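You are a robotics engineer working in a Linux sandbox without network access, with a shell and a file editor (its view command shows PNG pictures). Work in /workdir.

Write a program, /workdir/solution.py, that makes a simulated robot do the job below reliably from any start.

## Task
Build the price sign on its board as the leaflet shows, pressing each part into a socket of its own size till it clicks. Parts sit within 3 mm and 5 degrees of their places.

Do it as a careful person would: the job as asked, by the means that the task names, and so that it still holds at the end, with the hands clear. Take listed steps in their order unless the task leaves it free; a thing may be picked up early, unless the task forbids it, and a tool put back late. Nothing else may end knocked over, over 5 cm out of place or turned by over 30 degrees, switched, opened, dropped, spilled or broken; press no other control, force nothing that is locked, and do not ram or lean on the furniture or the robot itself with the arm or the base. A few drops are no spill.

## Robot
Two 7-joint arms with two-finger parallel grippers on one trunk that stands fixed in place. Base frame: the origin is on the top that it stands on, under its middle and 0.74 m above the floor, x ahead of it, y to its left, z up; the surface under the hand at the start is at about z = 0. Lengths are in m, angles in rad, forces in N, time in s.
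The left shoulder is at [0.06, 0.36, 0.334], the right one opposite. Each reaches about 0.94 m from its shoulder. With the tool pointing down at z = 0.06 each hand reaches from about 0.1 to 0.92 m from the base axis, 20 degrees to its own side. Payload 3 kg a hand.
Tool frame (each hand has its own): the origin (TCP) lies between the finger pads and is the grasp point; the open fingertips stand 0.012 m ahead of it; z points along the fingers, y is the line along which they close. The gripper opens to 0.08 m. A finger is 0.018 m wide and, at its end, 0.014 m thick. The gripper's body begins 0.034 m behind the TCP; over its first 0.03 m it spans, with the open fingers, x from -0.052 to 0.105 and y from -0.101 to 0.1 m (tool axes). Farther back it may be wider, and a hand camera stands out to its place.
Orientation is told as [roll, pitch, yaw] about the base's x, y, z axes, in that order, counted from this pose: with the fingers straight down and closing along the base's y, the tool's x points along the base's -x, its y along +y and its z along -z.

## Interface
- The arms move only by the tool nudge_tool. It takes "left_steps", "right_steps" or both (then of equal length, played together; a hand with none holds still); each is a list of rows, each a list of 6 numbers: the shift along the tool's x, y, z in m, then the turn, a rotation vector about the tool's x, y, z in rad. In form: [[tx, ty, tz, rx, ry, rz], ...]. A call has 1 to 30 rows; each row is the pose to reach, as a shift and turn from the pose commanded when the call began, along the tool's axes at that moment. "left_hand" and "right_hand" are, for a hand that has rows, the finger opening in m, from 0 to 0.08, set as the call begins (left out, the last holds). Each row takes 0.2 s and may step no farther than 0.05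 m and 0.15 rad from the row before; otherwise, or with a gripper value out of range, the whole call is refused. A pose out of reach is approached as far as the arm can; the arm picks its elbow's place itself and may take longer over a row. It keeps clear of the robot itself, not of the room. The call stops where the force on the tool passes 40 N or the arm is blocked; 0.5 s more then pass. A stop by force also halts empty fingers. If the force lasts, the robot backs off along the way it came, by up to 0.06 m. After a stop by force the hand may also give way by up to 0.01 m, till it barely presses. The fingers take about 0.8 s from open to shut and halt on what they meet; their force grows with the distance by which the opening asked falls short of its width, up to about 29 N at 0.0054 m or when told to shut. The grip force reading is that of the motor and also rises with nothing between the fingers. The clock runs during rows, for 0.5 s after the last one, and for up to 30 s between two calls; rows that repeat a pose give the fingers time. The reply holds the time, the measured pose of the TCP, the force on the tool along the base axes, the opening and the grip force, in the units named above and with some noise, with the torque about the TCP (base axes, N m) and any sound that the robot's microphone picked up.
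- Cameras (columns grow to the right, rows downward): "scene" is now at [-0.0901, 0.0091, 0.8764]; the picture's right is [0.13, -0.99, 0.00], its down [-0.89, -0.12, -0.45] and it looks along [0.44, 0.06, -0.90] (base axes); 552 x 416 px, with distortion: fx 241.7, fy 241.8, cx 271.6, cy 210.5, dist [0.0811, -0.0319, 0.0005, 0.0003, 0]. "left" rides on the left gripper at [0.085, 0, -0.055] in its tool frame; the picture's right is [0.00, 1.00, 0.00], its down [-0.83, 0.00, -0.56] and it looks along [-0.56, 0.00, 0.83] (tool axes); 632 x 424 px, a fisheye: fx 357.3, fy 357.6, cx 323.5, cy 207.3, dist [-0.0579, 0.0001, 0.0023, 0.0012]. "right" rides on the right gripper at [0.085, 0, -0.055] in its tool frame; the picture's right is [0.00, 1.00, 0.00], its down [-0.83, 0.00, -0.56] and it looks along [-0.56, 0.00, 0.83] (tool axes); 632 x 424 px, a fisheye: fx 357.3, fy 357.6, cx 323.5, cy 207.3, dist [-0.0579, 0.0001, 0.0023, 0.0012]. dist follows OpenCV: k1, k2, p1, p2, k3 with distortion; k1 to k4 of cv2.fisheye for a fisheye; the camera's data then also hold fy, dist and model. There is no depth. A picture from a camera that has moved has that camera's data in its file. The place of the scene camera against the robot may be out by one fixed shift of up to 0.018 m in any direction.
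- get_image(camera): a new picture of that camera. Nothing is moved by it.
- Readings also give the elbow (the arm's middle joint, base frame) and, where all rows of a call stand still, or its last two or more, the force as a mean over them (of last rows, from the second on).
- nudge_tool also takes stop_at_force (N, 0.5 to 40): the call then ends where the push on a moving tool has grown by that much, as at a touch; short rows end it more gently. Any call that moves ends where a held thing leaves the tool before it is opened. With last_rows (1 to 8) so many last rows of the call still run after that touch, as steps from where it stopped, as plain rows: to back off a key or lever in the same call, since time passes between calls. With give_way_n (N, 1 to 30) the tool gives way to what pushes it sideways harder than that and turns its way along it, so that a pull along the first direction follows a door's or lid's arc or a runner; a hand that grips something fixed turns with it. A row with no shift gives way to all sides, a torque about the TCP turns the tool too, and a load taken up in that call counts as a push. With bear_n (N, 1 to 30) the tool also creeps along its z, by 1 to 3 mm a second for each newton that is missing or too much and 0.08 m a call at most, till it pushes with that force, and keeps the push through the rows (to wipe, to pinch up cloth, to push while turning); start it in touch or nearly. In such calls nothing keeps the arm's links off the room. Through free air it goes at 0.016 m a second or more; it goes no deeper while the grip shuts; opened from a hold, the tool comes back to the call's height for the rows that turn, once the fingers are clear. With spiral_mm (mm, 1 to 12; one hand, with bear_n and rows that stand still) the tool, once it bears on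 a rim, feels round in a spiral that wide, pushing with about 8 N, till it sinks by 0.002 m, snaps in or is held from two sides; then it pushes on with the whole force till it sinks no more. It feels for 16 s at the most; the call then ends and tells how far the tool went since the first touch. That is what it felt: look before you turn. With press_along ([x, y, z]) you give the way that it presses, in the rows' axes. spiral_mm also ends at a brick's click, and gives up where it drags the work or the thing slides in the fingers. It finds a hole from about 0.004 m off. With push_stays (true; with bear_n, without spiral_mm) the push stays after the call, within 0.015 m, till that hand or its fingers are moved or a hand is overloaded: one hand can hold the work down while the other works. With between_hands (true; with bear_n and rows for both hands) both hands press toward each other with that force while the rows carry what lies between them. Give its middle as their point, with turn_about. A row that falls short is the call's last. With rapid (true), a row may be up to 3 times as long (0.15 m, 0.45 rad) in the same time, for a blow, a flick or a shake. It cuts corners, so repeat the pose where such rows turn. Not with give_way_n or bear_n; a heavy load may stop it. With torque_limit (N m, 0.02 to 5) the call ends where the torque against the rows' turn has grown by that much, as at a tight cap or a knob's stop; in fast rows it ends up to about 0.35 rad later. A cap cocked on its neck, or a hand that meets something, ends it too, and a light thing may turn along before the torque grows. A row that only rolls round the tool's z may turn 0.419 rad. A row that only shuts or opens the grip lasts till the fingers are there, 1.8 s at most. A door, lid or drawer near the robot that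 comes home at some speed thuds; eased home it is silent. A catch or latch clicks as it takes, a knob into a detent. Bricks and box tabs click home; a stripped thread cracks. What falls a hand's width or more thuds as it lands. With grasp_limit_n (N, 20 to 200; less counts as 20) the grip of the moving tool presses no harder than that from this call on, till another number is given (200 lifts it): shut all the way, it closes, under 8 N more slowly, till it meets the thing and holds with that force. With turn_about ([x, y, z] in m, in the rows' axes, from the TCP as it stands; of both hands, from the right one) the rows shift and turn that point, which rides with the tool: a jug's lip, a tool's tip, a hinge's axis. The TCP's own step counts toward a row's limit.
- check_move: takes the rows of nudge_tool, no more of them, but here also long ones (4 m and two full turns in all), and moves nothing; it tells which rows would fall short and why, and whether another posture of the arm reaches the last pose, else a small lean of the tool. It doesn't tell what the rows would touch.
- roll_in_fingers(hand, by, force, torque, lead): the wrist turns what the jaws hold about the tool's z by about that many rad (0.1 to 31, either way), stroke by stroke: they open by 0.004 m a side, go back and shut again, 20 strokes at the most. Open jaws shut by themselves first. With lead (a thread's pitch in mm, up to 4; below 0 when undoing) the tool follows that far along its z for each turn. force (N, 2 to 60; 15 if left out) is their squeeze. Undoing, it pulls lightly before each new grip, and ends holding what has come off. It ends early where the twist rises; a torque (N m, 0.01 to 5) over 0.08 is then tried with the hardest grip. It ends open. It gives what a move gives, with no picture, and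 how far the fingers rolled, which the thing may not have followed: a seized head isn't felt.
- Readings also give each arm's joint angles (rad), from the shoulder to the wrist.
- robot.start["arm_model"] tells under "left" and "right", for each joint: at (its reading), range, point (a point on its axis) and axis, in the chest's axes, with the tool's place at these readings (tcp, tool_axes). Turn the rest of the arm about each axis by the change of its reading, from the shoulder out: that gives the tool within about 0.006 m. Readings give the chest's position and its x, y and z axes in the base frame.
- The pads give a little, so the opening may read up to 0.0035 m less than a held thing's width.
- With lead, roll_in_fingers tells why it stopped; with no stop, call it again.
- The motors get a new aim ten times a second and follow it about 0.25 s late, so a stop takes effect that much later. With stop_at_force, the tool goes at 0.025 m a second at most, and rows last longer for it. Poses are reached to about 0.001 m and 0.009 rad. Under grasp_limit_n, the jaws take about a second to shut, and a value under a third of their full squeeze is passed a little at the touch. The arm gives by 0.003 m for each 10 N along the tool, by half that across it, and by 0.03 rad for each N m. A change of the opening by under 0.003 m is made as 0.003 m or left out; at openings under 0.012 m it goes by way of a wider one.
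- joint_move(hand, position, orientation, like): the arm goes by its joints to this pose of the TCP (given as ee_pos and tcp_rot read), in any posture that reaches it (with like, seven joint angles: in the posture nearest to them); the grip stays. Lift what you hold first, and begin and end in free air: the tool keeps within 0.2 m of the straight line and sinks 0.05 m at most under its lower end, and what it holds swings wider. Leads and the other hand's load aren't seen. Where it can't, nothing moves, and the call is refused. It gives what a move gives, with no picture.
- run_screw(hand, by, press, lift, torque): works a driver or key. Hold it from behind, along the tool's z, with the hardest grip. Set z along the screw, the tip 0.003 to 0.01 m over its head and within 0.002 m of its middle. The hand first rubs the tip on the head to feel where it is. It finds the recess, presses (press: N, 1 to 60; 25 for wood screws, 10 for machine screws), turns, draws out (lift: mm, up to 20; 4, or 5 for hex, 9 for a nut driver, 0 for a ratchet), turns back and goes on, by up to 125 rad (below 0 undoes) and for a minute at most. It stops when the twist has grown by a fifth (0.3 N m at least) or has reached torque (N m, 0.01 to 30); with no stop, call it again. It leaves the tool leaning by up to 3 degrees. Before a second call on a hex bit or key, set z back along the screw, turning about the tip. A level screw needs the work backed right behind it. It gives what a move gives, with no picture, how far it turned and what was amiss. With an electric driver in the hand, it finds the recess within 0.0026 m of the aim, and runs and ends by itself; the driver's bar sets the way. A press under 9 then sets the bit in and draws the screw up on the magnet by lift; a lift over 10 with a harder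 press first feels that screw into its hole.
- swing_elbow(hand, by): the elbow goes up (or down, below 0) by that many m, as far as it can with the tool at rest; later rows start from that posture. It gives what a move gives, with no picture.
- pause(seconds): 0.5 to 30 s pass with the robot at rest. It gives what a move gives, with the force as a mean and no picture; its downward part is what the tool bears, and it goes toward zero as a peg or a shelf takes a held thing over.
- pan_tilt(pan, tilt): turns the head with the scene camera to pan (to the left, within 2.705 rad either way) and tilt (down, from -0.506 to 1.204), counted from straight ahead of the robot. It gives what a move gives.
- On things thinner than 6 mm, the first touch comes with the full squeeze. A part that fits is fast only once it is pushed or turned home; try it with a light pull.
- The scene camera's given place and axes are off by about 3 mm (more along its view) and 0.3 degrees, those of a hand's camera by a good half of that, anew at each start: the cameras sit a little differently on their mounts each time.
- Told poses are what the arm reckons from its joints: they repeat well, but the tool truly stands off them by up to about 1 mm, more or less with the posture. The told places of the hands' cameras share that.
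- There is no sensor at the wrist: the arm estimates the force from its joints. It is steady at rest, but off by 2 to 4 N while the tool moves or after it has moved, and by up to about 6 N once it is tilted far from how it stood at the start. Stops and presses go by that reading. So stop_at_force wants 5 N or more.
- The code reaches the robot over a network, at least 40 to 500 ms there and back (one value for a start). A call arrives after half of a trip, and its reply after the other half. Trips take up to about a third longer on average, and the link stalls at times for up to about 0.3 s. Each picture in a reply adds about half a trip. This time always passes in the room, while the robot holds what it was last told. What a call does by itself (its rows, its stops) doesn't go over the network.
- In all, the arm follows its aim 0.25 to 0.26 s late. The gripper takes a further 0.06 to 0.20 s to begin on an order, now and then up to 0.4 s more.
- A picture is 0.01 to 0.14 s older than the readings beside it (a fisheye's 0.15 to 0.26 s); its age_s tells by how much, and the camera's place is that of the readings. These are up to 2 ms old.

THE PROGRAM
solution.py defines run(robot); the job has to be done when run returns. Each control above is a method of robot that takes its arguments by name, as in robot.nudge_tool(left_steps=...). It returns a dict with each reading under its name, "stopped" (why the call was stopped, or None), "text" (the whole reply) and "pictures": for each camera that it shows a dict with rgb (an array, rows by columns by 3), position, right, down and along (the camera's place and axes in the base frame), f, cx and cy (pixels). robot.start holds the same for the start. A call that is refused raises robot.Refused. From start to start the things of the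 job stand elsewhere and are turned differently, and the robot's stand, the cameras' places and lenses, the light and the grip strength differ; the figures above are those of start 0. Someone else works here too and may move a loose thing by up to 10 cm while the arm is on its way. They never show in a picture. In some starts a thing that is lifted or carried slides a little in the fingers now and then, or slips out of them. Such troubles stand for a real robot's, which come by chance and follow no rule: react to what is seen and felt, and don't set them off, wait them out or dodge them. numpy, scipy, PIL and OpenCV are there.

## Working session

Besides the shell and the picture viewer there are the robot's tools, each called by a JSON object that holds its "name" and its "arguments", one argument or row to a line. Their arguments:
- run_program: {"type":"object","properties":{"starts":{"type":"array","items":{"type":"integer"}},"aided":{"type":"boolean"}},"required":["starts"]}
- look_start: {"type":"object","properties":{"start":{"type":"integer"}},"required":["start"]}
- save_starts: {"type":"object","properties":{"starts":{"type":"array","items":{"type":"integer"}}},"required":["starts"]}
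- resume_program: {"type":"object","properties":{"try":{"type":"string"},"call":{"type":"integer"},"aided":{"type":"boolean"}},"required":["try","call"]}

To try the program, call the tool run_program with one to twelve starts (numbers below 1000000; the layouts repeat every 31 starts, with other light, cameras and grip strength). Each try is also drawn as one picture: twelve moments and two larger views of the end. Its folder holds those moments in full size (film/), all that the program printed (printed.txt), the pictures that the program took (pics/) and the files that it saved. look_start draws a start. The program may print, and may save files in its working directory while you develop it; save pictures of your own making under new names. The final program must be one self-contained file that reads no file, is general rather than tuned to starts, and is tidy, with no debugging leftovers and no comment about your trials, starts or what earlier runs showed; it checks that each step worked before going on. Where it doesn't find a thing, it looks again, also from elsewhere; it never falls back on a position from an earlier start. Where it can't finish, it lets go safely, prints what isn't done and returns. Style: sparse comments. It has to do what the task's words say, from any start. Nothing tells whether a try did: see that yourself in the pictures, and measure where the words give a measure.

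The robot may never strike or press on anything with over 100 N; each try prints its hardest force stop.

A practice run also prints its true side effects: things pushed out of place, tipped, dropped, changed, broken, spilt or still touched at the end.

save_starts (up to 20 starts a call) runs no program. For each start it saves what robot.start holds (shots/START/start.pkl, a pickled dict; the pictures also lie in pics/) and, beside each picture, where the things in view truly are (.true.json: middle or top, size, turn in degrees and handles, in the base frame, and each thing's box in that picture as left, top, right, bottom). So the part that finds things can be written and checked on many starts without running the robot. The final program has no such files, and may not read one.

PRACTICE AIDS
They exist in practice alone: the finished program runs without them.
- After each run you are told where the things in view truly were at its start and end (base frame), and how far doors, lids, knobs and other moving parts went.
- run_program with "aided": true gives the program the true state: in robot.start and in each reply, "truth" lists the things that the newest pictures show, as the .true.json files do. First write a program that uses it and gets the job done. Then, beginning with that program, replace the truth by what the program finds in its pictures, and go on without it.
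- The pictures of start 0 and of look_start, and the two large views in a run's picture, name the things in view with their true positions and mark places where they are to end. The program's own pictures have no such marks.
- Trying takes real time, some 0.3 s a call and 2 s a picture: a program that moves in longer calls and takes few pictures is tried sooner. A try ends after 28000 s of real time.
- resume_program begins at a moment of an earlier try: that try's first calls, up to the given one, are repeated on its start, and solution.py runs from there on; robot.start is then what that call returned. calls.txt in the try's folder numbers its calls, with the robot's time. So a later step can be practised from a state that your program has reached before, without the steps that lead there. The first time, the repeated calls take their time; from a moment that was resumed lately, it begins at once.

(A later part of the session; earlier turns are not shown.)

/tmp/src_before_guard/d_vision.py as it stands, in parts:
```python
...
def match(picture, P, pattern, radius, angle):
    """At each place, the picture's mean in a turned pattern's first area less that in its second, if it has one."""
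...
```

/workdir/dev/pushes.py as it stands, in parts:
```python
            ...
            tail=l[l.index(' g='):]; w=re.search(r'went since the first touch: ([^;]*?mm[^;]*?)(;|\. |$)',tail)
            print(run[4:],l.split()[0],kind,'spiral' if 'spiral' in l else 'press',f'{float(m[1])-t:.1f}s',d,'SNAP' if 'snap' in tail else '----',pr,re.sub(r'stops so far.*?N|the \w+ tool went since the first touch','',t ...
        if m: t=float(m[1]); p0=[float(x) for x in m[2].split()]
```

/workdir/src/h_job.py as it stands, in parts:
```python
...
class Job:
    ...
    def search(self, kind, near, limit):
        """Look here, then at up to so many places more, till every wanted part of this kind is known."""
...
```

```bash
cd /workdir; cat src/d_y_traces.py; cat src/b_shape.py; cat src/a_head.py
```

```text
# ---------------------------------------------------------------- parts that lie askew

class Trace:
    """What each pixel of a view says for or against a part of this kind that the scenery lacks."""

    def __init__(self, view, kind, scenery, is_ours):
        self.view, self.kind = view, kind
        uv = np.stack(np.meshgrid(*(np.arange(0, n, 2) for n in view.size)), -1)
        rays = view.rays(uv)
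        depth, expected = (a.reshape(uv.shape[:2]) for a in first_hit(scenery, view.eye, rays))
        self.depth = np.minimum(depth, view.eye[2] / np.maximum(-rays[:, 2], 0.2).reshape(depth.shape))
        self.hit = view.eye + rays.reshape(*depth.shape, 3) * self.depth[..., None]
        shown = view.shows(self.hit.reshape(-1, 3)).reshape(depth.shape) & is_ours(self.hit, 0.13) & (expected != 'hand')
        shown = morph(shown, cv2.MORPH_ERODE, 5)
        plain = (expected != 'paper') | (self.hit[..., 2] < 0.02)
        level = cv2.morphologyEx(self.hit[..., 2], cv2.MORPH_GRADIENT, disc(3)) < MM

        picture = cv2.GaussianBlur(view.tinted, (0, 0), 0.8)
        colours, (r, g, b) = patches(picture), np.moveaxis(picture, -1, 0)
        # Black plastic is warmer than the blue table in shadow. Dim rims show as ridges.
        black = (b < 0.55) & (r < 0.75) & (g < 1.08 * r) & (cv2.blur(r - 1.17 * b, (5, 5)) > 0) & ~colours['red']
        rims = cv2.resize(np.uint8(morph(expected == 'white', cv2.MORPH_DILATE, 5)), b.shape[::-1]) > 0
        black = morph(black & ~(rims & (r + 0.1 > 1.13 * cv2.blur(r + 0.1, (9, 9)))), cv2.MORPH_CLOSE, 2)
        bright = np.isin(expected, ('', 'white', 'paper')) | level & ~np.isin(expected, ('board', 'black'))
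        self.worth = {'black': (1.0 * (morph(black, cv2.MORPH_ERODE, 7)[::2, ::2] & bright & plain) - ~black[::2, ::2]) * shown}
        if not kind.finned:
            seen = colours[kind.colour][::2, ::2]
            news = seen & plain & ~morph(expected == kind.colour, cv2.MORPH_DILATE, 5)
            self.worth[kind.colour] = (1.0 * news - ~seen) * shown

    def seeds(self):
        return self.hit[morph(self.worth[self.kind.colour] > 0, cv2.MORPH_OPEN, 1 if self.kind.finned else 3)]

    def rate(self, P, normals, colours):
        """For each set of surface points, the share of its picture that is borne out less the share that is belied."""
        sight = P - self.view.eye
        far = np.linalg.norm(sight, axis=-1)
        u, v = np.moveaxis(np.clip(self.view.project(P) / 2 + 0.5, 0, np.array(self.depth.shape[::-1]) - 1).astype(int), -1, 0)
        area = np.maximum(-(sight * normals).sum(-1) / far, 0) * (far < self.depth[v, u] + 3 * MM)
        return 4 * sum(area * worth[v, u] * (colours == colour) for colour, worth in self.worth.items()).mean(-1)


def rating(traces, poses, count=160):
    P, normals, colours = (a[::len(a) // count] for a in traces[0].kind.cloud)
    R = poses[:, :3, :3].transpose(0, 2, 1)
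    return np.mean([t.rate(P @ R + poses[:, None, :3, 3], normals @ R, colours) for t in traces], axis=0)


def best_fit(traces, scenery, rng):
    """The part, at rest on the scenery, that these traces bear out best, or None."""
    kind, seeds = traces[0].kind, np.vstack([t.seeds() for t in traces])
    if len(seeds) < 20:
        return None
    low, step = seeds.min(0)[:2] - 0.08, 2 * MM
    grid = chart(low, seeds.max(0)[:2] + 0.08, step, 0.0)
    sky = grid.mean((0, 1)) + 50 * UP
    rays = unit(grid - sky).reshape(-1, 3)
    ground = np.maximum(sky[2] + rays[:, 2] * first_hit(scenery, sky, rays, 99)[0], 0).reshape(grid.shape[:2])
    hull = np.vstack([kind.shape.V, kind.cloud[0][::8]]) - kind.middle

    def dropped(X):
        """Poses for rows of x, y, yaw, pitch and roll, and the heights of their middles."""
        poses = np.tile(np.eye(4), (len(X), 1, 1))
        poses[:, :3, :3] = R = Rotation.from_euler('ZYX', X[:, 2:]).as_matrix()
        P = hull @ R.transpose(0, 2, 1)
        i, j = np.moveaxis(np.clip((P[..., :2] + X[:, None, :2] - low) / step + 0.5, 0, np.array(ground.shape) - 1).astype(int), -1, 0)
        z = (ground[i, j] - P[..., 2]).max(1)
        poses[:, :3, 3] = np.c_[X[:, :2], z] - R @ kind.middle
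        return poses, z

    count = 3000
    X = np.c_[seeds[rng.integers(len(seeds), size=count), :2] + rng.normal(0, kind.length / 5, (count, 2)),
              rng.uniform(-np.pi, np.pi, count), rng.normal(0, 0.15, count), rng.uniform(-np.pi, np.pi, count)]
    for spread in np.geomspace(1, 0.1, 16):
        poses, z = dropped(X)
        rates = rating(traces, poses)
        order = np.argsort(2 * z - rates)[:int(10 + 50 * spread)]
        X = np.vstack([X[order], X[rng.choice(order, 500)] + spread * rng.normal(0, [0.008, 0.008, 0.35, 0.2, 0.8], (500, 5))])
    return Part(kind, poses[order[0]], rates[order[0]])
# ---------------------------------------------------------------- shapes

class Solid:
    """A convex piece of one colour."""

    def __init__(self, corners, colour):
        self.V, self.colour = np.array(corners, float), colour
        planes = np.unique(ConvexHull(self.V).equations.round(7) + 0.0, axis=0)
        self.N, self.d = planes[:, :3], planes[:, 3]

    def moved(self, T):
        other = copy.copy(self)
        other.V, other.N = apply(T, self.V), self.N @ T[:3, :3].T
        other.d = self.d - other.N @ T[:3, 3]
        return other

    def edges(self):
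        on = abs(self.V @ self.N.T + self.d) < 1e-6
        for i, j in itertools.combinations(range(len(self.V)), 2):
            faces = np.flatnonzero(on[i] & on[j])
            if len(faces) == 2:
                yield self.V[i], self.V[j], self.N[faces[0]], self.N[faces[1]]

    def depth(self, eye, rays):
        """Distance along each ray to the solid, infinite for a miss."""
        slope = rays @ self.N.T
        t = -(self.N @ eye + self.d) / np.where(slope == 0, 1e-12, slope)
        near, far = np.where(slope < 0, t, 0).max(1), np.where(slope >= 0, t, np.inf).min(1)
        return np.where(near < far, near, np.inf)


def box(x, y, z, colour):
    """Sizes in mm; a single number is a length about zero."""
    spans = [(-s / 2, s / 2) if np.isscalar(s) else s for s in (x, y, z)]
    return Solid(np.array(list(itertools.product(*spans))) * MM, colour)


def prism(outline, axis, span, colour):
    """An outline in the two other axes, drawn out along this one. Sizes in mm."""
    return Solid(np.array([np.insert(np.array(p, float), 'xyz'.index(axis), h) for p in outline for h in span]) * MM, colour)


class Shape:
    """Solids with points strung along their edges."""

    def __init__(self, solids, step=1.5 * MM, above=-1.0):
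        self.solids, rows, colours = solids, [], []
        for s in solids:
            for a, b, n1, n2 in s.edges():
                n = int(np.linalg.norm(b - a) / step)
                if min(a[2], b[2]) > above and s.colour in SIGNAL:
                    rows += [np.r_[a + (b - a) * (i + 1) / (n + 1), unit(b - a), n1, n2] for i in range(n)]
                    colours += [s.colour] * n
        self.P, self.along, self.n1, self.n2 = np.split(np.array(rows), 4, axis=1)
        self.colour, self.V = np.array(colours), np.vstack([s.V for s in solids])

    def at(self, T):
        return [s.moved(T) for s in self.solids]

    def surface(self, count):
        """Points spread over the outside, with their normals and colours."""
        hulls = [(s, ConvexHull(s.V)) for s in self.solids]
        corners, normals, colours = map(np.array, zip(*[(s.V[face], plane[:3], s.colour) for s, hull in hulls
                                                        for face, plane in zip(hull.simplices, hull.equations)]))
        area = np.linalg.norm(np.cross(corners[:, 1] - corners[:, 0], corners[:, 2] - corners[:, 0]), axis=1)
        face = np.searchsorted(np.cumsum(area) / area.sum(), (np.arange(count) + 0.5) / count)
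        P = np.einsum('ni,nij->nj', np.random.default_rng(0).dirichlet(np.ones(3), count), corners[face])
        bare = np.all([((P + 0.1 * MM * normals[face]) @ s.N.T + s.d).max(1) > 0 for s in self.solids], axis=0)
        return P[bare], normals[face][bare], colours[face][bare]

    def joined(self, placed):
        """This shape with the coloured edges of others, each at its pose."""
        whole = copy.copy(self)
        for shape, T in placed:
            keep = shape.colour != 'black'
            whole.solids = whole.solids + shape.at(T)
            whole.P, whole.colour = np.vstack([whole.P, apply(T, shape.P[keep][::2])]), np.r_[whole.colour, shape.colour[keep][::2]]
            for name in ('along', 'n1', 'n2'):
                setattr(whole, name, np.vstack([getattr(whole, name), getattr(shape, name)[keep][::2] @ T[:3, :3].T]))
        return whole
"""Build the price sign: find the parts, turn them upright from hand to hand, press them home."""
import contextlib
import copy
import itertools
from collections import namedtuple

import cv2
import numpy as np
from scipy import ndimage
from scipy.spatial import ConvexHull
from scipy.spatial.distance import cdist
from scipy.spatial.transform import Rotation

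MM = 0.001
UP = np.array([0.0, 0.0, 1.0])
DOWN = np.diag([-1.0, 1.0, -1.0])


def unit(v):
    v = np.asarray(v, float)
    return v / (np.linalg.norm(v, axis=-1, keepdims=True) + 1e-12)


def pose(p=(0, 0, 0), R=None):
    T = np.eye(4)
    T[:3, 3] = p
    if R is not None:
        T[:3, :3] = R
    return T


def spin(axis, angle):
    return pose(R=Rotation.from_rotvec(np.eye(3)['xyz'.index(axis)] * angle).as_matrix())


def twist(v):
    return pose(v[:3], Rotation.from_rotvec(v[3:]).as_matrix())


def untwist(T):
    return np.r_[T[:3, 3], Rotation.from_matrix(T[:3, :3]).as_rotvec()]


def inv(T):
    return pose(-T[:3, :3].T @ T[:3, 3], T[:3, :3].T)


def apply(T, P):
    return np.asarray(P) @ T[:3, :3].T + T[:3, 3]


def shifted(T, v):
    return pose(v) @ T


def nudged(T, step):
    """A level pose moved by x, y and a turn on the spot."""
    return shifted(T, [step[0], step[1], 0]) @ spin('z', step[2])


def aimed(p, z, x):
    z = unit(z)
    x = unit(np.asarray(x, float) - z * np.dot(x, z))
    return pose(p, np.c_[x, np.cross(z, x), z])


def turned(A, B):
    return np.arccos(np.clip(((A[:3, :3] * B[:3, :3]).sum() - 1) / 2, -1, 1))


def apart(A, B):
    return np.linalg.norm(A[:3, 3] - B[:3, 3])
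```

```bash
cd /workdir; f(){ sed -n "$2p" runs/$1/log.txt | sed -E "s/ +/ /g; s/'orientation': \[[^]]*\]//; s/'like': \[[^]]*\]//; s/q=\[[^]]*\]//" | cut -c1-300; }; f 031_start79 541,562; grep -n "hardest at 5" runs/031_start79/log.txt | head -1 | cut -c1-700; f 031_start87 841,858
```

```text
342 [935] joint_move {'hand': 'right', 'position': [0.2366, -0.2585, 0.2], , } -> t=609.1 p=[ 236.5 -259.3 200.2]  F=[1.0, 3.8, 0.6] w=0.0319 g=0.0 
343 [937] nudge_tool {'right_steps': '3 rows to [0. 0. 0. 0. 0. 0.]', 'right_hand': 0.08} -> t=610.9 p=[ 236.4 -259.2 200. ]  F=[0.8, 3.9, 0.6] w=0.08 g=0.0 
344 [939] get_image {'camera': 'right'} -> 
 # note (0.7s) long green bar/0 [116.23 -92.32 6. ] -123 s=0.79; short green bar/0 [ 183.79 -346.13 6. ] 88 s=0.83; long green bar/0 [ 212.18 -164.23 6. ] -1 s=0.69; long green bar/0 [ 320.04 -299.32 6. ] 100 s=0.87 | loose 10 strays 9
 # seating_grips (0.0s) left [1.4]
 # seating_grips (0.0s) right [0.5]
 # choose (0.7s) ==== right cost 5.32 short green bar/0 [ 183.79 -346.13 6. ] 88 s=0.83 spot [ 231.51 -75.39 6. 1482.19 613.94 613.94]
345 [943] joint_move {'hand': 'right', 'position': [0.262, -0.3486, 0.0717], , } -> t=614.6 p=[ 262. -348.8 71.6]  F=[1.4, 3.5, 1.5] w=0.08 g=0.0 
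346 [945] nudge_tool {'right_steps': '3 rows to [0. 0. 0. 0. 0. 0.]', 'right_hand': 0.05379822886393771} -> t=616.4 p=[ 262. -348.6 71.7]  F=[1.1, 3.6, -0.1] w=0.054 g=0.0 
347 [946] get_image {'camera': 'right'} -> 
 # note (0.3s) short green bar/0 [ 184.53 -346.21 6. ] 88 s=0.76 | loose 10 strays 9
348 [948] nudge_tool {'right_steps': '3 rows to [-0.54 -0.15 56.04 -0.46 -1. -1.15]'} -> t=618.5 p=[ 217.3 -348.1 38.2]  F=[1.1, 3.2, 0.0] w=0.054 g=0.1 
349 [950] nudge_tool {'right_steps': '2 rows to [-0.38 0.82 35.19 -0.46 -1. -1.15]', 'stop_at_force': 12} -> t=620.7 p=[ 189. -345.9 16.9]  F=[1.7, 3.9, 1.4] w=0.054 g=0.0 
350 [952] nudge_tool {'right_steps': '5 rows to [0. 0. 0. 0. 0. 0.]', 'right_hand': 0.0} -> t=622.9 p=[ 189.1 -346. 16.9]  F=[1.6, 3.8, 1.0] w=0.0386 g=30.7 
351 [954] nudge_tool {'right_steps': '5 rows to [ -0.07 -0.41 -91.86 -0.46 -1. -1.15]'} -> t=624.6 p=[ 263.2 -348.7 71.3]  F=[-0.1, 3.1, 1.7] w=0.0386 g=31.0 
 # pick (0.4s) done
352 [956] joint_move {'hand': 'right', 'position': [0.3012, -0.2429, 0.0786], , } -> t=626.4 p=[ 301.2 -242.9 78. ]  F=[3.0, 3.3, 1.8] w=0.0386 g=30.3 
353 [958] joint_move {'hand': 'right', 'position': [0.2932, -0.1371, 0.0722], , } -> t=628.0 p=[ 292.4 -137.1 72.5]  F=[3.4, 2.4, -0.2] w=0.0386 g=30.3 
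354 [963] nudge_tool {'right_steps': '4 rows to [-0.79 0.68 91.36 -1.11 -2. -2.15]', 'stop_at_force': 8} -> t=632.4 p=[241.7 -86. 16.9]  F=[2.8, 3.3, 0.9] w=0.0386 g=31.2 
355 [964] nudge_tool {'right_steps': '3 rows to [0. 0. 0. 0. 0. 0.]', 'right_hand': 0.05379822886393771} -> t=634.1 p=[241.7 -86.1 16.9]  F=[2.8, 3.3, 0.8] w=0.0536 g=0.1 
356 [966] nudge_tool {'right_steps': '4 rows to [ -0. 0. -91.67 0. 0. 0. ]'} -> t=635.8 p=[ 293.3 -137.5 71.6]  F=[3.9, 3.6, 0.0] w=0.0536 g=0.1 
357 [969] get_image {'camera': 'right'} -> 
854:538 [1363] joint_move {'hand': 'left', 'position': [0.3406, 0.2784, 0.0353], 'like': [1.01, 0.58, -0.83, -2.65, -0.23, 2.35, 1.57], 'orientation': [-0.8134, -0.4223, -1.0559]} -> t=966.8 p=[338.6 315.4  27.5] q=[ 0.96  0.39 -0.79 -2.8  -0.58  2.62  1.67] F=[-1.2, 3.8, 0.5] w=0.0092 g=31.1 stopped (left hand): the force on the tool passed its limit at 52 N (the readings are from after the stop); the commanded pose is now the measured one stops so far: 1, the hardest at 52 N stopped (left hand): the force on the tool passed its limit at 52 N (the readings are from after the stop); the commanded pose is now the measured one
532 [1334] nudge_tool {'left_steps': '3 rows to [0. 0. 0. 0. 0. 0.]', 'left_hand': 0.08} -> t=929.6 p=[267.7 398.2 199.8]  F=[-1.6, -0.1, 0.8] w=0.0799 g=0.0 
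533 [1336] get_image {'camera': 'left'} -> 
 # note (0.4s) yellow dot/0 [170.17 395.32 7. ] 59 s=0.50 | loose 3 strays 2
 # find_fallen (0.8s) 1 views yellow dot/1 [173.26 394.07 10.37] -40 s=0.67 [-39.66 0.96 27.25] socket False
534 [1340] joint_move {'hand': 'left', 'position': [0.2838, 0.3941, 0.1193], , } -> t=933.4 p=[283.7 393.9 119.4]  F=[-2.7, -1.3, 0.8] w=0.0799 g=0.0 
535 [1342] get_image {'camera': 'left'} -> 
 # note (0.4s) yellow dot/0 [170.91 395.06 7. ] 59 s=0.72 | loose 3 strays 2
536 [1345] joint_move {'hand': 'left', 'position': [0.2492, 0.4599, 0.1278], , } -> t=936.2 p=[248.9 459.8 128.2]  F=[-3.4, 0.1, 1.0] w=0.0799 g=0.1 
537 [1347] get_image {'camera': 'left'} -> 
 # note (0.5s) yellow dot/0 [169.92 395.09 7. ] 59 s=0.82 | loose 3 strays 2
538 [1349] joint_move {'hand': 'left', 'position': [0.2492, 0.4599, 0.1278], , } -> t=938.4 p=[249.1 459.8 127.9]  F=[-3.4, 0.2, 0.8] w=0.0799 g=0.1 
539 [1351] get_image {'camera': 'left'} -> 
 # note (0.4s) yellow dot/0 [170.12 395.03 7. ] 57 s=0.81 | loose 3 strays 2
540 [1353] joint_move {'hand': 'left', 'position': [0.2492, 0.3282, 0.1278], , } -> t=941.7 p=[249.3 327.9 127.7]  F=[-2.9, -0.9, 1.5] w=0.0799 g=0.1 
541 [1355] get_image {'camera': 'left'} -> 
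 # note (0.4s) yellow dot/0 [170.37 394.56 7. ] 56 s=0.57 | loose 3 strays 2
 # seating_grips (0.0s) left [1.27]
 # seating_grips (0.0s) right [0.44]
```

```bash
cd /workdir; f(){ sed -n "$2p" runs/$1/log.txt | sed -E "s/ +/ /g; s/'orientation': \[[^]]*\]//; s/stops so far.*//" | cut -c1-330; }; f 031_start79 842,862; cat src/e_arm.py src/f_plan.py
```

```text
530 [1337] nudge_tool {'left_steps': '3 rows to [0. 0. 0. 0. 0. 0.]', 'left_hand': 0.022} -> t=951.6 p=[366. 246.7 69.4] q=[-0.23 0.06 -0.11 -2.94 0.03 2.99 0.23] F=[-1.0, -0.8, -1.5] w=0.0223 g=0.0 
531 [1340] get_image {'camera': 'left'} -> 
 # fit_board (0.1s) 0.87 n=386 [ 0.47 1.67 0.22 3.55 -2.06 1.57]
 # note (0.3s) yellow dot/0 [377.15 239.21 7. ] 54 s=0.64 | loose 4 strays 9
532 [1342] nudge_tool {'left_steps': '1 rows to [ 0.03 0.52 19.9 -4.02 -1.97 17.12]'} -> t=953.4 p=[366.1 247.9 49.4] q=[-0.27 0.15 -0.04 -2.92 0.14 3.08 0.17] F=[0.4, -0.7, -3.1] w=0.0223 g=0.0 
533 [1345] nudge_tool {'left_steps': '2 rows to [-0.44 -0.7 34.9 3. 3. -0.88]', 'stop_at_force': 12} -> t=955.5 p=[366.9 246.6 14.5] q=[-0.35 0.32 0.04 -2.88 0.16 3.2 0.15] F=[0.1, -2.9, -2.6] w=0.0223 g=0.0 
534 [1346] nudge_tool {'left_steps': '1 rows to [ 0.86 -0.01 -0. 3.99 4.01 -2.87]'} -> t=956.5 p=[365.8 247.7 14.4] q=[-0.33 0.31 0.02 -2.88 0.16 3.19 0.15] F=[0.3, -1.6, -1.2] w=0.0223 g=0.1 
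535 [1348] nudge_tool {'left_steps': '5 rows to [0. 0. 0. 0. 0. 0.]', 'left_hand': 0.0} -> t=958.6 p=[365.8 247.6 14.4] q=[-0.33 0.31 0.02 -2.88 0.16 3.19 0.15] F=[0.4, -1.4, -1.4] w=0.0092 g=31.1 
536 [1350] nudge_tool {'left_steps': '3 rows to [ -0.51 -0.34 -55.1 -3. -2. -0.88]'} -> t=960.0 p=[366.3 247.1 69.5] q=[-0.17 0.06 -0.16 -2.93 0.06 2.99 0.23] F=[1.1, 0.2, -3.2] w=0.0092 g=31.3 
 # pick (0.5s) done
 # meetings (0.3s) 3.8120295468087413
537 [1359] joint_move {'hand': 'left', 'position': [0.3501, 0.4134, 0.0729], 'like': [1.37, -0.01, -1.25, -2.95, -0.85, 2.84, 1.19], } -> t=964.5 p=[350.7 413.8 73.3] q=[ 0.51 -0.01 -0.39 -2.95 -0.83 2.84 1.17] F=[-1.1, 1.9, -0.8] w=0.0092 g=30.7 
538 [1363] joint_move {'hand': 'left', 'position': [0.3406, 0.2784, 0.0353], 'like': [1.01, 0.58, -0.83, -2.65, -0.23, 2.35, 1.57], } -> t=966.8 p=[338.6 315.4 27.5] q=[ 0.96 0.39 -0.79 -2.8 -0.58 2.62 1.67] F=[-1.2, 3.8, 0.5] w=0.0092 g=31.1 stopped (left hand): the force on the tool passed its limit at 52 N (the readings are f
539 [1367] joint_move {'hand': 'left', 'position': [0.3514, 0.4138, 0.0739], 'like': [0.51, -0.01, -0.39, -2.95, -0.83, 2.84, 1.17], } -> t=969.0 p=[351.6 414.1 74.1] q=[ 0.58 -0.01 -0.46 -2.95 -0.83 2.84 1.17] F=[-1.4, 0.2, -0.3] w=0.0092 g=31.4 
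540 [1371] joint_move {'hand': 'left', 'position': [0.3562, 0.3428, 0.1163], 'like': [1.22, 0.19, -0.94, -2.65, -0.48, 2.05, 1.73], } -> t=971.6 p=[355.9 343.5 116.2] q=[ 1.18 0.18 -0.89 -2.65 -0.49 2.04 1.75] F=[-0.3, 3.8, 0.0] w=0.0092 g=31.1 
541 [1376] joint_move {'hand': 'left', 'position': [0.2856, 0.3067, 0.1251], 'like': [1.84, 0.81, -1.36, -2.79, 0.21, 2.02, 2.23], } -> t=974.2 p=[285.6 306.9 124.8] q=[ 1.84 0.83 -1.36 -2.79 0.23 2.01 2.21] F=[0.5, 3.9, -2.0] w=0.0092 g=30.8 
542 [1379] nudge_tool {'right_steps': '3 rows to [0. 0. 0. 0. 0. 0.]', 'right_hand': 0.034} -> t=975.8 p=[ 545.8 -261.1 407.5] q=[ 0.24 -0.2 -0.03 -2.1 -0.01 1.9 -0.57] F=[1.8, 1.7, -1.7] w=0.0342 g=0.1 
543 [1382] joint_move {'hand': 'right', 'position': [0.3333, 0.2023, 0.1535], 'like': [0.95, 0.41, 0.19, -2.08, -0.77, 2.64, -0.7], } -> t=978.2 p=[333.2 202.5 153.7] q=[ 0.92 0.41 0.23 -2.07 -0.79 2.62 -0.69] F=[2.7, 0.4, -1.1] w=0.0342 g=0.1 
544 [1385] joint_move {'hand': 'right', 'position': [0.2604, 0.2764, 0.175], 'like': [1.19, 0.44, 0.03, -2.04, -0.93, 2.91, -0.37], } -> t=979.6 p=[260.9 276.5 174.8] q=[ 1.18 0.44 0.04 -2.03 -0.94 2.91 -0.36] F=[2.9, 1.2, -1.1] w=0.0342 g=0.0 
545 [1388] get_image {'camera': 'right'} -> 
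 # locate (0.0s) 0.94 n=64 [ 0.04 0.73 -1.71 2.56 -1.44 0.56]


# ---------------------------------------------------------------- kinematics

DH = ((0, 0.333, 0), (0, 0, -1), (0, 0.316, 1), (0.0825, 0, 1), (-0.0825, 0.384, -1), (0, 0, 1), (0.088, 0, 1))
TOOL = 0.207
# Balls that cover the right arm (the left is its mirror image), as (frame, x, y, z, radius); frame 0 is the base, 8 the tool.
BALLS = np.array([
    (0, 0, 0, 0.03, 0.08), (0, 0, 0, 0.1, 0.072), (0, -0.08, 0, 0.03, 0.1),
    (1, 0, 0, -0.17, 0.064), (1, 0, -0.015, -0.11, 0.064), (1, 0, -0.05, -0.05, 0.06), (1, 0, -0.075, 0, 0.062),
    (2, 0, 0, 0, 0.064), (2, 0, 0, 0.075, 0.062), (2, 0, -0.06, 0.045, 0.06), (2, 0, -0.12, 0.01, 0.063),
    (2, 0, -0.18, 0, 0.062), (3, 0, 0, -0.08, 0.06), (3, 0.04, 0.03, -0.04, 0.056), (3, 0.0825, 0.06, 0, 0.058),
    (4, 0, 0, 0, 0.058), (4, 0, 0, 0.06, 0.058), (4, -0.04, 0.04, 0.03, 0.056), (4, -0.0825, 0.09, 0, 0.062),
    (5, 0, 0, -0.23, 0.062), (5, 0, 0.04, -0.18, 0.054), (5, 0, 0.075, -0.125, 0.04), (5, 0, 0.085, -0.07, 0.04),
    (5, 0, 0.075, 0, 0.06), (6, 0, 0, 0, 0.056), (6, 0.088, 0.035, 0, 0.054), (6, 0.088, -0.015, 0, 0.054),
    (7, 0, 0, 0.075, 0.052), (7, 0, 0.055, 0.082, 0.04),
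    *[(8, 0, y, -0.066, 0.042) for y in (-0.072, -0.036, 0, 0.036, 0.072)],
    (8, -0.036, 0, -0.05, 0.026), (8, 0.055, 0, -0.075, 0.02), (8, 0.087, 0, -0.056, 0.027),
    (8, 0, -0.045, -0.02, 0.026), (8, 0, 0.045, -0.02, 0.026), (8, 0, -0.04, 0, 0.02), (8, 0, 0.04, 0, 0.02),
    (8, 0, 0, 0, 0.022)])
FRAME, RADIUS = BALLS[:, 0].astype(int), BALLS[:, 4]
IN_HAND = FRAME == 8
OWN_PAIRS = np.array([(i, j) for i, j in itertools.combinations(range(len(BALLS)), 2)
                      if IN_HAND[j] <= FRAME[i] <= 2 and FRAME[j] >= 5 and BALLS[j, 3] > -0.15 and BALLS[i, 2] > -0.15
                      or FRAME[i] in (3, 4, 5) and FRAME[j] == 8 and BALLS[i, 2:4].tolist() != [0.075, 0]]).T


def joint_turn(i, q):
    c, s, k = np.cos(q), np.sin(q), DH[i][2]
    R = np.zeros(np.shape(q) + (3, 3))
    R[..., 0, 0], R[..., 0, 1] = c, -s
    if k == 0:
        R[..., 1, 0], R[..., 1, 1], R[..., 2, 2] = s, c, 1
    else:
        R[..., 2, 0], R[..., 2, 1], R[..., 1, 2] = k * s, k * c, -k
    return R


class Chain:
    """One arm's geometry."""

    def __init__(self, side):
        self.side, self.sign = side, 1 if side == 'left' else -1
        self.base = np.array([0.06, 0.36 * self.sign, 0.001])
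        self.low = np.array([-2.862, -1.727, -2.862, -3.036, -2.862, 0.018, -2.862 + self.sign * np.pi / 4])
        self.high = np.array([2.862, 1.727, 2.862, -0.105, 2.862, 3.717, 2.862 + self.sign * np.pi / 4])
        mirror = np.where(np.isin(FRAME, (2, 4, 6))[:, None], [1, 1, -self.sign], [1, -self.sign, 1])
        self.centres = BALLS[:, 1:4] * mirror

    def convert(self, q):
        """From told joint angles to the model's, and back."""
        s = -self.sign
        return np.asarray(q) * [s, 1, s, -1, s, -1, s] + [0, 0, 0, 0, 0, np.pi, 0]

    def frames(self, Q):
        Q = np.atleast_2d(Q)
        P, R = [np.tile(self.base, (len(Q), 1))], [np.tile(np.eye(3), (len(Q), 1, 1))]
        for i, (a, d, _) in enumerate(DH):
            R.append(R[-1] @ joint_turn(i, Q[:, i]))
            P.append(P[-1] + a * R[-2][:, :, 0] + d * R[-1][:, :, 2])
        return np.stack(P + [P[-1] + TOOL * R[-1][:, :, 2]], 1), np.stack(R + [R[-1] * [-1, -1, 1]], 1)

    def tool(self, q):
        P, R = self.frames(q)
        return pose(P[0, 8], R[0, 8])

    def balls(self, Q):
        P, R = self.frames(Q)
        return P[:, FRAME] + np.einsum('nbij,bj->nbi', R[:, FRAME], self.centres)

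    def margin(self, Q):
        return np.minimum(Q - self.low, self.high - Q).min(-1)

    def solve(self, T, count=90):
        """The postures that reach a tool pose, sampled along the last joint."""
        q7 = np.linspace(self.low[6], self.high[6], count)
        R6 = (T[:3, :3] * [-1, -1, 1]) @ joint_turn(6, q7).transpose(0, 2, 1)
        v = self.base + [0, 0, 0.333] - (T[:3, 3] - TOOL * T[:3, 2] - 0.088 * R6[:, :, 0])
        a, b, bend = np.hypot(0.316, 0.0825), np.hypot(0.384, 0.0825), np.arctan2(0.0825, [0.316, 0.384]).sum()
        v6, out = np.einsum('nji,nj->ni', R6, v), []
        with np.errstate(invalid='ignore', divide='ignore'):
            q4 = np.arccos((a * a + b * b - (v * v).sum(1)) / (2 * a * b)) - np.pi - bend
            wx = 0.0825 - 0.0825 * np.cos(q4) - 0.316 * np.sin(q4)
            wz = -0.384 + 0.0825 * np.sin(q4) - 0.316 * np.cos(q4)
            s5 = np.arcsin(v6[:, 2] / wx)
            for q5 in (s5, np.where(s5 > 0, np.pi, -np.pi) - s5):
                q6 = (np.arctan2(wz, wx * np.cos(q5)) - np.arctan2(v6[:, 1], v6[:, 0]) + 1) % (2 * np.pi) - 1
                R = R6 @ (joint_turn(3, q4) @ joint_turn(4, q5) @ joint_turn(5, q6)).transpose(0, 2, 1)
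                out += [np.c_[np.arctan2(s * R[:, 1, 2], s * R[:, 0, 2]), s * np.arccos(np.clip(R[:, 2, 2], -1, 1)),
                              np.arctan2(s * R[:, 2, 1], -s * R[:, 2, 0]), q4, q5, q6, q7] for s in (1, -1)]
        Q = np.vstack(out)
        return Q[self.margin(Q) > 0]

    def follow(self, Q, T):
        """The postures near these that reach a pose close by; not a number where there is none."""
        for _ in range(5):
            P, R = self.frames(Q)
            axes = R[:, 1:8, :, 2]
            J = np.concatenate([np.cross(axes, P[:, 8:] - P[:, 1:8]), axes], 2)
            miss = np.c_[T[:3, 3] - P[:, 8], np.cross(R[:, 8], T[:3, :3], axis=-2).sum(2) / 2]
            Q = Q + (J @ np.linalg.solve(J.transpose(0, 2, 1) @ J + 1e-4 * np.eye(6), miss[..., None]))[..., 0]
        return np.where(abs(miss).max(1, keepdims=True) < MM, Q, np.nan)


def own_gap(B):
    i, j = OWN_PAIRS
    return (np.linalg.norm(B[:, i] - B[:, j], axis=2) - RADIUS[i] - RADIUS[j]).min(1)


def gaps_between(P, radius, balls):
    """For each set of balls in P, the least gap to these others, given as rows of x, y, z, radius."""
    d = (cdist(P.reshape(-1, 3), balls[:, :3]) - balls[:, 3]).min(1)
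    return (d.reshape(P.shape[:2]) - radius).min(1)


# ---------------------------------------------------------------- keeping clear

def skin(opening, load=None):
    """Small balls on the hand's surface, as rows of x, y, z, radius in the tool frame. Each radius holds a margin."""
    rows = [(s * x, y, z, 16) for x, z in ((13, -46), (20, -62), (20, -88)) for s in (-1, 1) for y in np.linspace(-90, 90, 8)]
    rows += [(-46, y, z, 10) for y in (-7, 7) for z in (-52, -60)] + [(50, 0, -76, 14)]
    rows += [(x, y, z, 11) for y in (-9, 9) for x, z in ((90, -47), (97, -60), (82, -65), (79, -55))]
    tip = [(x, y, 10.5, 3) for x in (-7.5, 0, 7.5) for y in (1.5, 7, 12.5)] + [(x, y, z, 3.5) for x in (-7.5, 7.5) for y, z in (
        (1.5, 3), (13, 3), (14, -5), (19, -13), (24.5, -22))]
    rows += [(x, s * (opening / MM / 2 + y), z, r) for s in (-1, 1) for x, y, z, r in tip]
    rows = np.array(rows) * MM
    return rows if load is None else np.vstack([rows, np.c_[load, np.full(len(load), 2 * MM)]])


class Clutter:
    """The table and the convex things on it, each shrunk by the give."""

    def __init__(self, solids, floor=0.0, give=0.0):
        self.groups, self.floor = [], floor
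        for group in ([s for s in solids if s.V[:, 2].max() < 0.07], [s for s in solids if s.V[:, 2].max() >= 0.07]):
            if group:
                n = max(len(s.d) for s in group)
                planes = np.float32([np.resize(np.c_[s.N, s.d + give], (n, 4)) for s in group]).transpose(2, 1, 0)
                self.groups.append((planes.reshape(4, -1), n, max(s.V[:, 2].max() for s in group)))

    def gap(self, P, radius):
        """The least gap for each set of balls."""
        gap = P[..., 2] - radius - self.floor
        for planes, n, top in self.groups:
            near = P[..., 2] - radius < top + 0.03
            d = (np.float32(P[near]) @ planes[:3] + planes[3]).reshape(-1, n, planes.shape[1] // n).max(1).min(1)
            gap[near] = np.minimum(gap[near], d - np.broadcast_to(radius, near.shape)[near])
        return gap.min(-1)

    def hand_gap(self, poses, balls):
        poses = np.asarray(poses)
        return self.gap(balls[:, :3] @ poses[:, :3, :3].transpose(0, 2, 1) + poses[:, None, :3, 3], balls[:, 3])


def guard_gap(P, R):
    """How far the hand, at these places and turns, is from being held back by the robot."""
    x, y, z = (GUARDED[:, :3] @ R.transpose(0, 2, 1) + P[:, None]).T
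    return (np.sqrt((x - 0.06) ** 2 + (abs(y) - 0.36) ** 2 + np.maximum(z - 0.136, 0) ** 2).T - GUARDED[:, 3]).min(1)


def line(A, B, step=6 * MM):
    move = untwist(inv(A) @ B)
    n = int(max(np.linalg.norm(move[:3]) / step, np.linalg.norm(move[3:]) / 0.1)) + 1
    return [A @ twist(move * i / n) for i in range(n + 1)]


Body = namedtuple('Body', 'links hand')


def body(chain, q, hand):
    return Body(np.c_[chain.balls(q)[0], RADIUS][~IN_HAND], np.c_[apply(chain.tool(q), hand[:, :3]), hand[:, 3]])


def link_slack(chain, Q, clutter, other):
    """Clearance beyond the wanted margins: of the links from things, and of the arm from itself and the other."""
    B, links = chain.balls(Q), (FRAME > 1) & ~IN_HAND
    slack = np.minimum(own_gap(B) - 0.018, clutter.gap(B[:, links], RADIUS[links]) - 0.02)
    if other is not None:
        slack = np.minimum(slack, gaps_between(B[:, FRAME > 1], RADIUS[FRAME > 1], other.links) - 0.02)
        slack = np.minimum(slack, gaps_between(B[:, links], RADIUS[links], other.hand) - 0.02)
    return slack


def slack(chain, Q, clutter, hand, other):
    P, R = chain.frames(Q)
    H = hand[:, :3] @ R[:, 8].transpose(0, 2, 1) + P[:, 8:]
    gap = clutter.gap(H, hand[:, 3])
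    near = np.linalg.norm(P[:, 8] - other.hand[:, :3].mean(0), axis=1) < 0.3
    if near.any():
        gap[near] = np.minimum(gap[near], gaps_between(H[near], hand[:, 3], other.hand))
    return np.min([link_slack(chain, Q, clutter, other), gap - 0.015, guard_gap(P[:, 8], R[:, 8]) - 0.01], axis=0)


def effort(A, B):
    d = abs(np.asarray(A) - B)
    return d.max(-1) + 0.25 * np.linalg.norm(d, axis=-1)


def route(chain, a, b, room, tries):
    """Postures leading from a to b on straight lines in joint space, or None. room(Q) is the slack."""
    ends = np.array([a, b])
    at_ends = np.minimum(room(ends), 0.005) - 0.002

    def free(Q):
        need = (at_ends + 0.025 * np.linalg.norm(Q[:, None] - ends, axis=2)).min(1)
        return room(Q) > np.minimum(need, 0)

    def clear(p, q):
        Q = np.linspace(p, q, int(abs(q - p).max() / 0.025) + 3)
        return free(Q[::6]).all() and free(Q).all()

    if clear(a, b):
        return [b]
    rng = np.random.default_rng(tries)
    V = a + rng.uniform(0, 1, (tries, 1)) * (b - a) + rng.normal(0, 1, (tries, 7)) * rng.uniform(0.1, 0.9, (tries, 1))
    V = V[chain.margin(V) > 0.06]
    V = V[room(V) > 0.005] if len(V) else V
    after_a, before_b = [], []
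    for v in V[np.argsort(effort(V, a) + effort(V, b))]:
        first, second = clear(a, v), clear(v, b)
        if first and second:
            return [v, b]
        after_a += [v] * int(first)
        before_b += [v] * int(second)
    pairs = sorted(itertools.product(after_a, before_b), key=lambda p: effort(a, p[0]) + effort(*p) + effort(p[1], b))
    return next(([u, v, b] for u, v in pairs[:tries // 3] if clear(u, v)), None)


def legs(chain, a, b):
    """Split a move so that the tool neither strays nor sinks more than the robot allows."""
    P = chain.frames(np.linspace(a, b, 21))[0][:, 8]
    strays = np.linalg.norm(P - np.linspace(P[0], P[-1], 21), axis=1).max()
    if strays < 0.16 and min(P[0, 2], P[-1, 2]) - P[:, 2].min() < 0.035:
        return [b]
    return legs(chain, a, (a + b) / 2) + legs(chain, (a + b) / 2, b)


def strain(chain, Q):
    """How awkward these postures are."""
    return 0.1 / np.maximum(chain.margin(Q), 0.01) + 0.12 * (Q[:, 2] ** 2 + Q[:, 4] ** 2) + 3 * np.maximum(Q[:, 3] + 1, 0)


def postures(chain, poses, clutter, other):
    """Postures at the first pose from which the arm can slide through the others, with their costs."""
    guard = guard_gap(np.array(poses)[:, :3, 3], np.array(poses)[:, :3, :3]).min()
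    if guard < 0:
        return np.zeros((0, 7)), np.zeros(0)
    Q = chain.solve(poses[0])
    cost, now = np.zeros(len(Q)), Q
    for i, T in enumerate(poses):
        now = chain.follow(now, T) if i else now
        keep = (chain.margin(now) > 0.06) & (now[:, 3] < -0.55) & (abs(now - Q).max(1) < 0.7)
        Q, now, cost = Q[keep], now[keep], cost[keep]
        if not len(Q):
            break
        room = link_slack(chain, now, clutter, other)
        cost = np.maximum(cost, strain(chain, now) + 25 * np.maximum(0.02 - room, 0))
        Q, now, cost = (x[room > -0.008] for x in (Q, now, cost))
    return Q, cost + 250 * max(0.012 - guard, 0)
```

```bash
cd /workdir; cat > dev/jm2.py <<'E'
import re,glob,sys,numpy as np
np.set_printoptions(precision=2,suppress=True,linewidth=200)
rows=[]
for f in sorted(sum((glob.glob(f'/workdir/runs/{p}/log.txt') for p in sys.argv[1:]),[])):
    last={}
    for l in open(f):
        m=re.match(r"(\d+) \[\d+\] (\w+) \{'(?:hand': ')?(left|right).*q=\[([^\]]*)\]",l)
        if not m: continue
        q=np.array(m[4].split(),float); side=m[3]
        k=re.search(r"'like': \[([^\]]*)\]",l)
        if k and 'stopped' not in l and side in last:
            rows.append((f.split('/')[3],int(m[1]),last[side],np.array(k[1].split(','),float),q))
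        last[side]=q
D=np.array([abs(r[3]-r[4]).max() for r in rows]); q2=np.array([abs(r[3][1]) for r in rows])
print(len(rows))
for lo,hi in ((0,0.02),(0.02,0.04),(0.04,0.06),(0.06,0.1),(0.1,0.15),(0.15,0.25),(0.25,2)):
    m=(q2>=lo)&(q2<hi); print(lo,hi,m.sum(),np.percentile(D[m],[50,90,99,100]))
for i in np.argsort(-D)[:22]: print(*rows[i])
print()
for i in [i for i in np.argsort(-D) if q2[i]>0.15][:10]: print(*rows[i])
E
python3 dev/jm2.py '026_*' '031_*'; cat dev/logged.py | head -40
```

```text
4803
0 0.02 64 [0.08 0.23 0.65 0.86]
0.02 0.04 97 [0.11 0.24 0.4  0.64]
0.04 0.06 123 [0.08 0.19 0.24 0.25]
0.06 0.1 286 [0.05 0.13 0.21 0.22]
0.1 0.15 314 [0.03 0.08 0.13 0.16]
0.15 0.25 1188 [0.02 0.06 0.11 0.32]
0.25 2 2731 [0.02 0.05 0.1  0.57]
031_start79 537 [-0.17  0.06 -0.16 -2.93  0.06  2.99  0.23] [ 1.37 -0.01 -1.25 -2.95 -0.85  2.84  1.19] [ 0.51 -0.01 -0.39 -2.95 -0.83  2.84  1.17]
031_start73 348 [ 0.26  0.05 -0.31 -2.57 -0.7   1.89  1.13] [ 0.77 -0.02 -1.01 -2.71 -1.61  2.79  0.15] [ 0.13 -0.01 -0.38 -2.71 -1.6   2.8   0.15]
026_start49 628 [-1.01 -0.2   0.01 -2.1   0.01  1.9  -1.48] [-0.43 -1.05  0.52 -2.04 -0.16  1.36 -1.82] [ 0.14 -0.83  0.35 -2.01 -0.44  1.23 -1.45]
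026_start41 446 [ 1.19 -0.1   0.15 -2.25  0.67  2.27  0.78] [ 0.19  0.01  0.29 -2.41  1.34  2.65  0.07] [ 0.72  0.01 -0.23 -2.41  1.35  2.65  0.06]
031_start92 219 [-0.21  0.11  0.41 -2.49 -0.53  1.75  1.27] [-1.09  0.    0.55 -2.93 -0.01  2.93 -0.53] [-0.59  0.    0.05 -2.93 -0.01  2.94 -0.52]
031_start73 134 [ 2.52 -0.2   0.08 -2.1   0.01  1.9   0.99] [ 2.13  0.03 -0.78 -2.45  0.94  2.62  0.84] [ 1.74  0.02 -0.4  -2.45  0.92  2.63  0.85]
026_start33 354 [-1.67  0.11  0.68 -2.79 -0.23  2.86  0.78] [-1.17  0.02  0.03 -2.58 -1.47  3.12  1.07] [-1.52  0.02  0.38 -2.58 -1.48  3.12  1.07]
026_start37 166 [-1.09  0.17  0.5  -2.77 -0.36  2.91  1.6 ] [-0.58 -0.02 -0.04 -2.75 -0.84  2.47  2.13] [-0.91 -0.02  0.29 -2.75 -0.84  2.47  2.13]
026_start41 563 [ 0.39  0.06 -0.98 -2.86  0.44  3.12  2.47] [-0.35 -0.02 -0.27 -2.97 -0.03  2.95  2.55] [-0.03 -0.02 -0.6  -2.96 -0.07  2.94  2.58]
026_start37 232 [-0.49 -0.28 -0.35 -2.7   0.34  1.97  0.56] [-0.51  0.23  0.68 -2.72  2.58  3.42 -1.95] [-0.73  0.27  0.97 -2.78  2.32  3.45 -1.63]
031_start73 555 [-0.41 -0.12  0.36 -2.78 -0.69  1.94  1.14] [-2.12  0.    1.52 -2.53 -1.11  2.09  0.65] [-1.81 -0.    1.22 -2.54 -1.11  2.1   0.65]
031_start69 401 [-0.53  0.15  0.28 -2.64  1.11  2.03 -2.75] [-1.16 -0.03  0.14 -2.37  0.56  1.96 -2.12] [-0.86 -0.02 -0.17 -2.37  0.55  1.97 -2.12]
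031_start74 657 [ 1.43 -0.21 -0.65 -2.83 -0.7   1.8   1.31] [ 1.65  0.02 -0.88 -2.64 -1.45  2.56  1.68] [ 1.36  0.01 -0.59 -2.64 -1.45  2.55  1.68]
026_start45 108 [-1.25  0.38  0.78 -2.55  2.42  3.54 -1.41] [-1.62 -0.    1.11 -2.66  2.65  3.47 -1.23] [-1.36 -0.    0.84 -2.67  2.65  3.47 -1.24]
026_start49 212 [-0.21 -0.2   0.01 -2.1   0.    1.9   1.5 ] [ 0.3   0.03 -0.49 -2.55 -1.25  2.64  2.57] [ 0.05  0.02 -0.23 -2.55 -1.26  2.63  2.57]
031_start74 377 [ 2.15 -0.2   0.04 -2.1   0.01  1.9   0.31] [ 1.72  0.02 -0.59 -2.4  -0.02  1.7   1.13] [ 1.46  0.02 -0.34 -2.4  -0.02  1.7   1.13]
031_start74 560 [ 2.17 -0.2   0.03 -2.1   0.    1.9   0.55] [ 1.72  0.02 -0.6  -2.4  -0.02  1.7   1.22] [ 1.47  0.02 -0.35 -2.4  -0.02  1.7   1.23]
026_start34 259 [-0.21 -0.2   0.01 -2.1   0.01  1.9   1.33] [ 0.05  0.05 -0.17 -2.4  -0.45  2.28  1.66] [-0.2   0.05  0.08 -2.4  -0.46  2.27  1.67]
031_start79 275 [ 0.2  -0.2   0.01 -2.1   0.    1.9  -0.78] [-0.51  0.02  0.65 -2.24 -0.59  1.96 -1.7 ] [-0.27  0.02  0.41 -2.24 -0.58  1.96 -1.7 ]
026_start32 628 [-0.52  0.15  0.12 -2.71 -0.2   2.68 -0.21] [-0.43 -0.01 -0.22 -2.44  0.14  2.34 -0.26] [-0.67 -0.01  0.02 -2.44  0.14  2.34 -0.27]
026_start49 223 [-0.54 -0.2  -0.05 -2.1  -0.01  1.9  -1.41] [ 0.2  -0.01  0.11 -2.19 -0.05  2.53 -1.88] [-0.04 -0.01  0.34 -2.19 -0.04  2.53 -1.89]
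026_start32 390 [-1.72 -0.2  -0.07 -2.1  -0.01  1.9  -1.49] [-1.39 -0.04  0.51 -2.34  0.31  1.92 -1.28] [-1.16 -0.04  0.27 -2.34  0.29  1.93 -1.28]

026_start49 628 [-1.01 -0.2   0.01 -2.1   0.01  1.9  -1.48] [-0.43 -1.05  0.52 -2.04 -0.16  1.36 -1.82] [ 0.14 -0.83  0.35 -2.01 -0.44  1.23 -1.45]
026_start37 232 [-0.49 -0.28 -0.35 -2.7   0.34  1.97  0.56] [-0.51  0.23  0.68 -2.72  2.58  3.42 -1.95] [-0.73  0.27  0.97 -2.78  2.32  3.45 -1.63]
031_start92 278 [-0.7  -0.01  0.75 -2.32 -1.27  2.59 -0.13] [-0.57 -0.92  0.78 -1.95 -0.88  1.66 -0.07] [-0.35 -0.76  0.74 -1.94 -1.05  1.5   0.03]
026_start45 253 [ 0.23  0.23  0.27 -2.61  1.36  3.04 -2.59] [-0.61  0.16  0.5  -2.8   2.78  3.36 -3.26] [-0.74  0.15  0.68 -2.83  2.65  3.36 -3.08]
031_start87 624 [-2.    0.18  1.74 -2.55 -1.87  2.89  1.15] [-2.13 -0.46  2.28 -2.43 -2.56  3.5   0.5 ] [-2.06 -0.5   2.18 -2.46 -2.41  3.52  0.33]
026_start33 367 [ 0.39  0.48  0.46 -1.87  0.69  2.32 -2.78] [ 0.55  0.93  0.81 -1.77  0.43  3.3  -2.75] [ 0.55  0.92  0.78 -1.78  0.26  3.31 -2.58]
026_start33 636 [-1.06  0.64 -0.05 -1.84 -0.06  2.31 -0.42] [-0.38  0.76 -0.71 -1.9   0.34  3.36  0.41] [-0.4   0.75 -0.67 -1.88  0.5   3.36  0.25]
026_start45 175 [ 0.05  0.24  0.55 -1.97 -0.58  2.75 -1.87] [-0.55  0.88  1.12 -2.52 -0.52  3.32 -2.36] [-0.54  0.88  1.09 -2.5  -0.67  3.32 -2.23]
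026_start35 61 [-1.07 -0.44  0.87 -2.94 -0.88  3.21  0.11] [-1.37 -0.44  0.88 -2.97 -1.17  3.28  0.05] [-1.36 -0.45  0.89 -3.   -1.02  3.29 -0.09]
031_start74 175 [ 1.73 -0.21 -0.93 -2.5  -0.47  2.39  1.7 ] [ 2.2 -0.2  0.  -2.1  0.   1.9  1.5] [ 2.06 -0.2   0.13 -2.1   0.03  1.9   1.48]


import pickle, time
np.set_printoptions(precision=2, suppress=True, linewidth=190)
class Logged:
    def __init__(s, robot):
        s.truth = None
        s.r, s.start, s.Refused, s.n, s.t0, s.log = robot, robot.start, robot.Refused, 0, time.time(), open('log.txt', 'w', buffering=1)
    def __getattr__(s, name):
        def call(**a):
            side = a.get('hand') or a.get('camera') or ('left' if 'left_steps' in a else 'right')
            brief = {k: (f'{len(v)} rows to {np.array(v[-1]) * 1e3}' if k.endswith('steps') else np.round(Chain(side).convert(v), 2).tolist() if k == 'like' else np.round(v, 4).tolist() if k in ('position', 'orientation') else v) for k, v in a.items()}
            try: o = getattr(s.r, name)(**a)
            except s.Refused as e:
                print('REFUSED', name, brief, e, file=s.log); raise
            s.n += 1
            if o.get('truth') is not None: s.truth = o['truth']
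            ex = [l for l in o['text'].split('\n') if not l.startswith(('time', 'left_', 'right_', 'chest', 'head', 'left joints', 'right joints', 'taken', 'truth'))]
            more = '' if 'time' not in o or side == 'scene' else f"t={o['time']:.1f} p={np.array(o[side + '_ee_pos']) * 1e3} q={Chain(side).convert(o[side + '_joint angles'])} F={o[side + '_force']} w={o[side + '_gripper_width']} g={o[side + '_finger_force']}"
            print(s.n, f'[{time.time() - s.t0:.0f}]', name, brief, '->', more, o['stopped'] or '', *ex, file=s.log)
            return o
        return call
```

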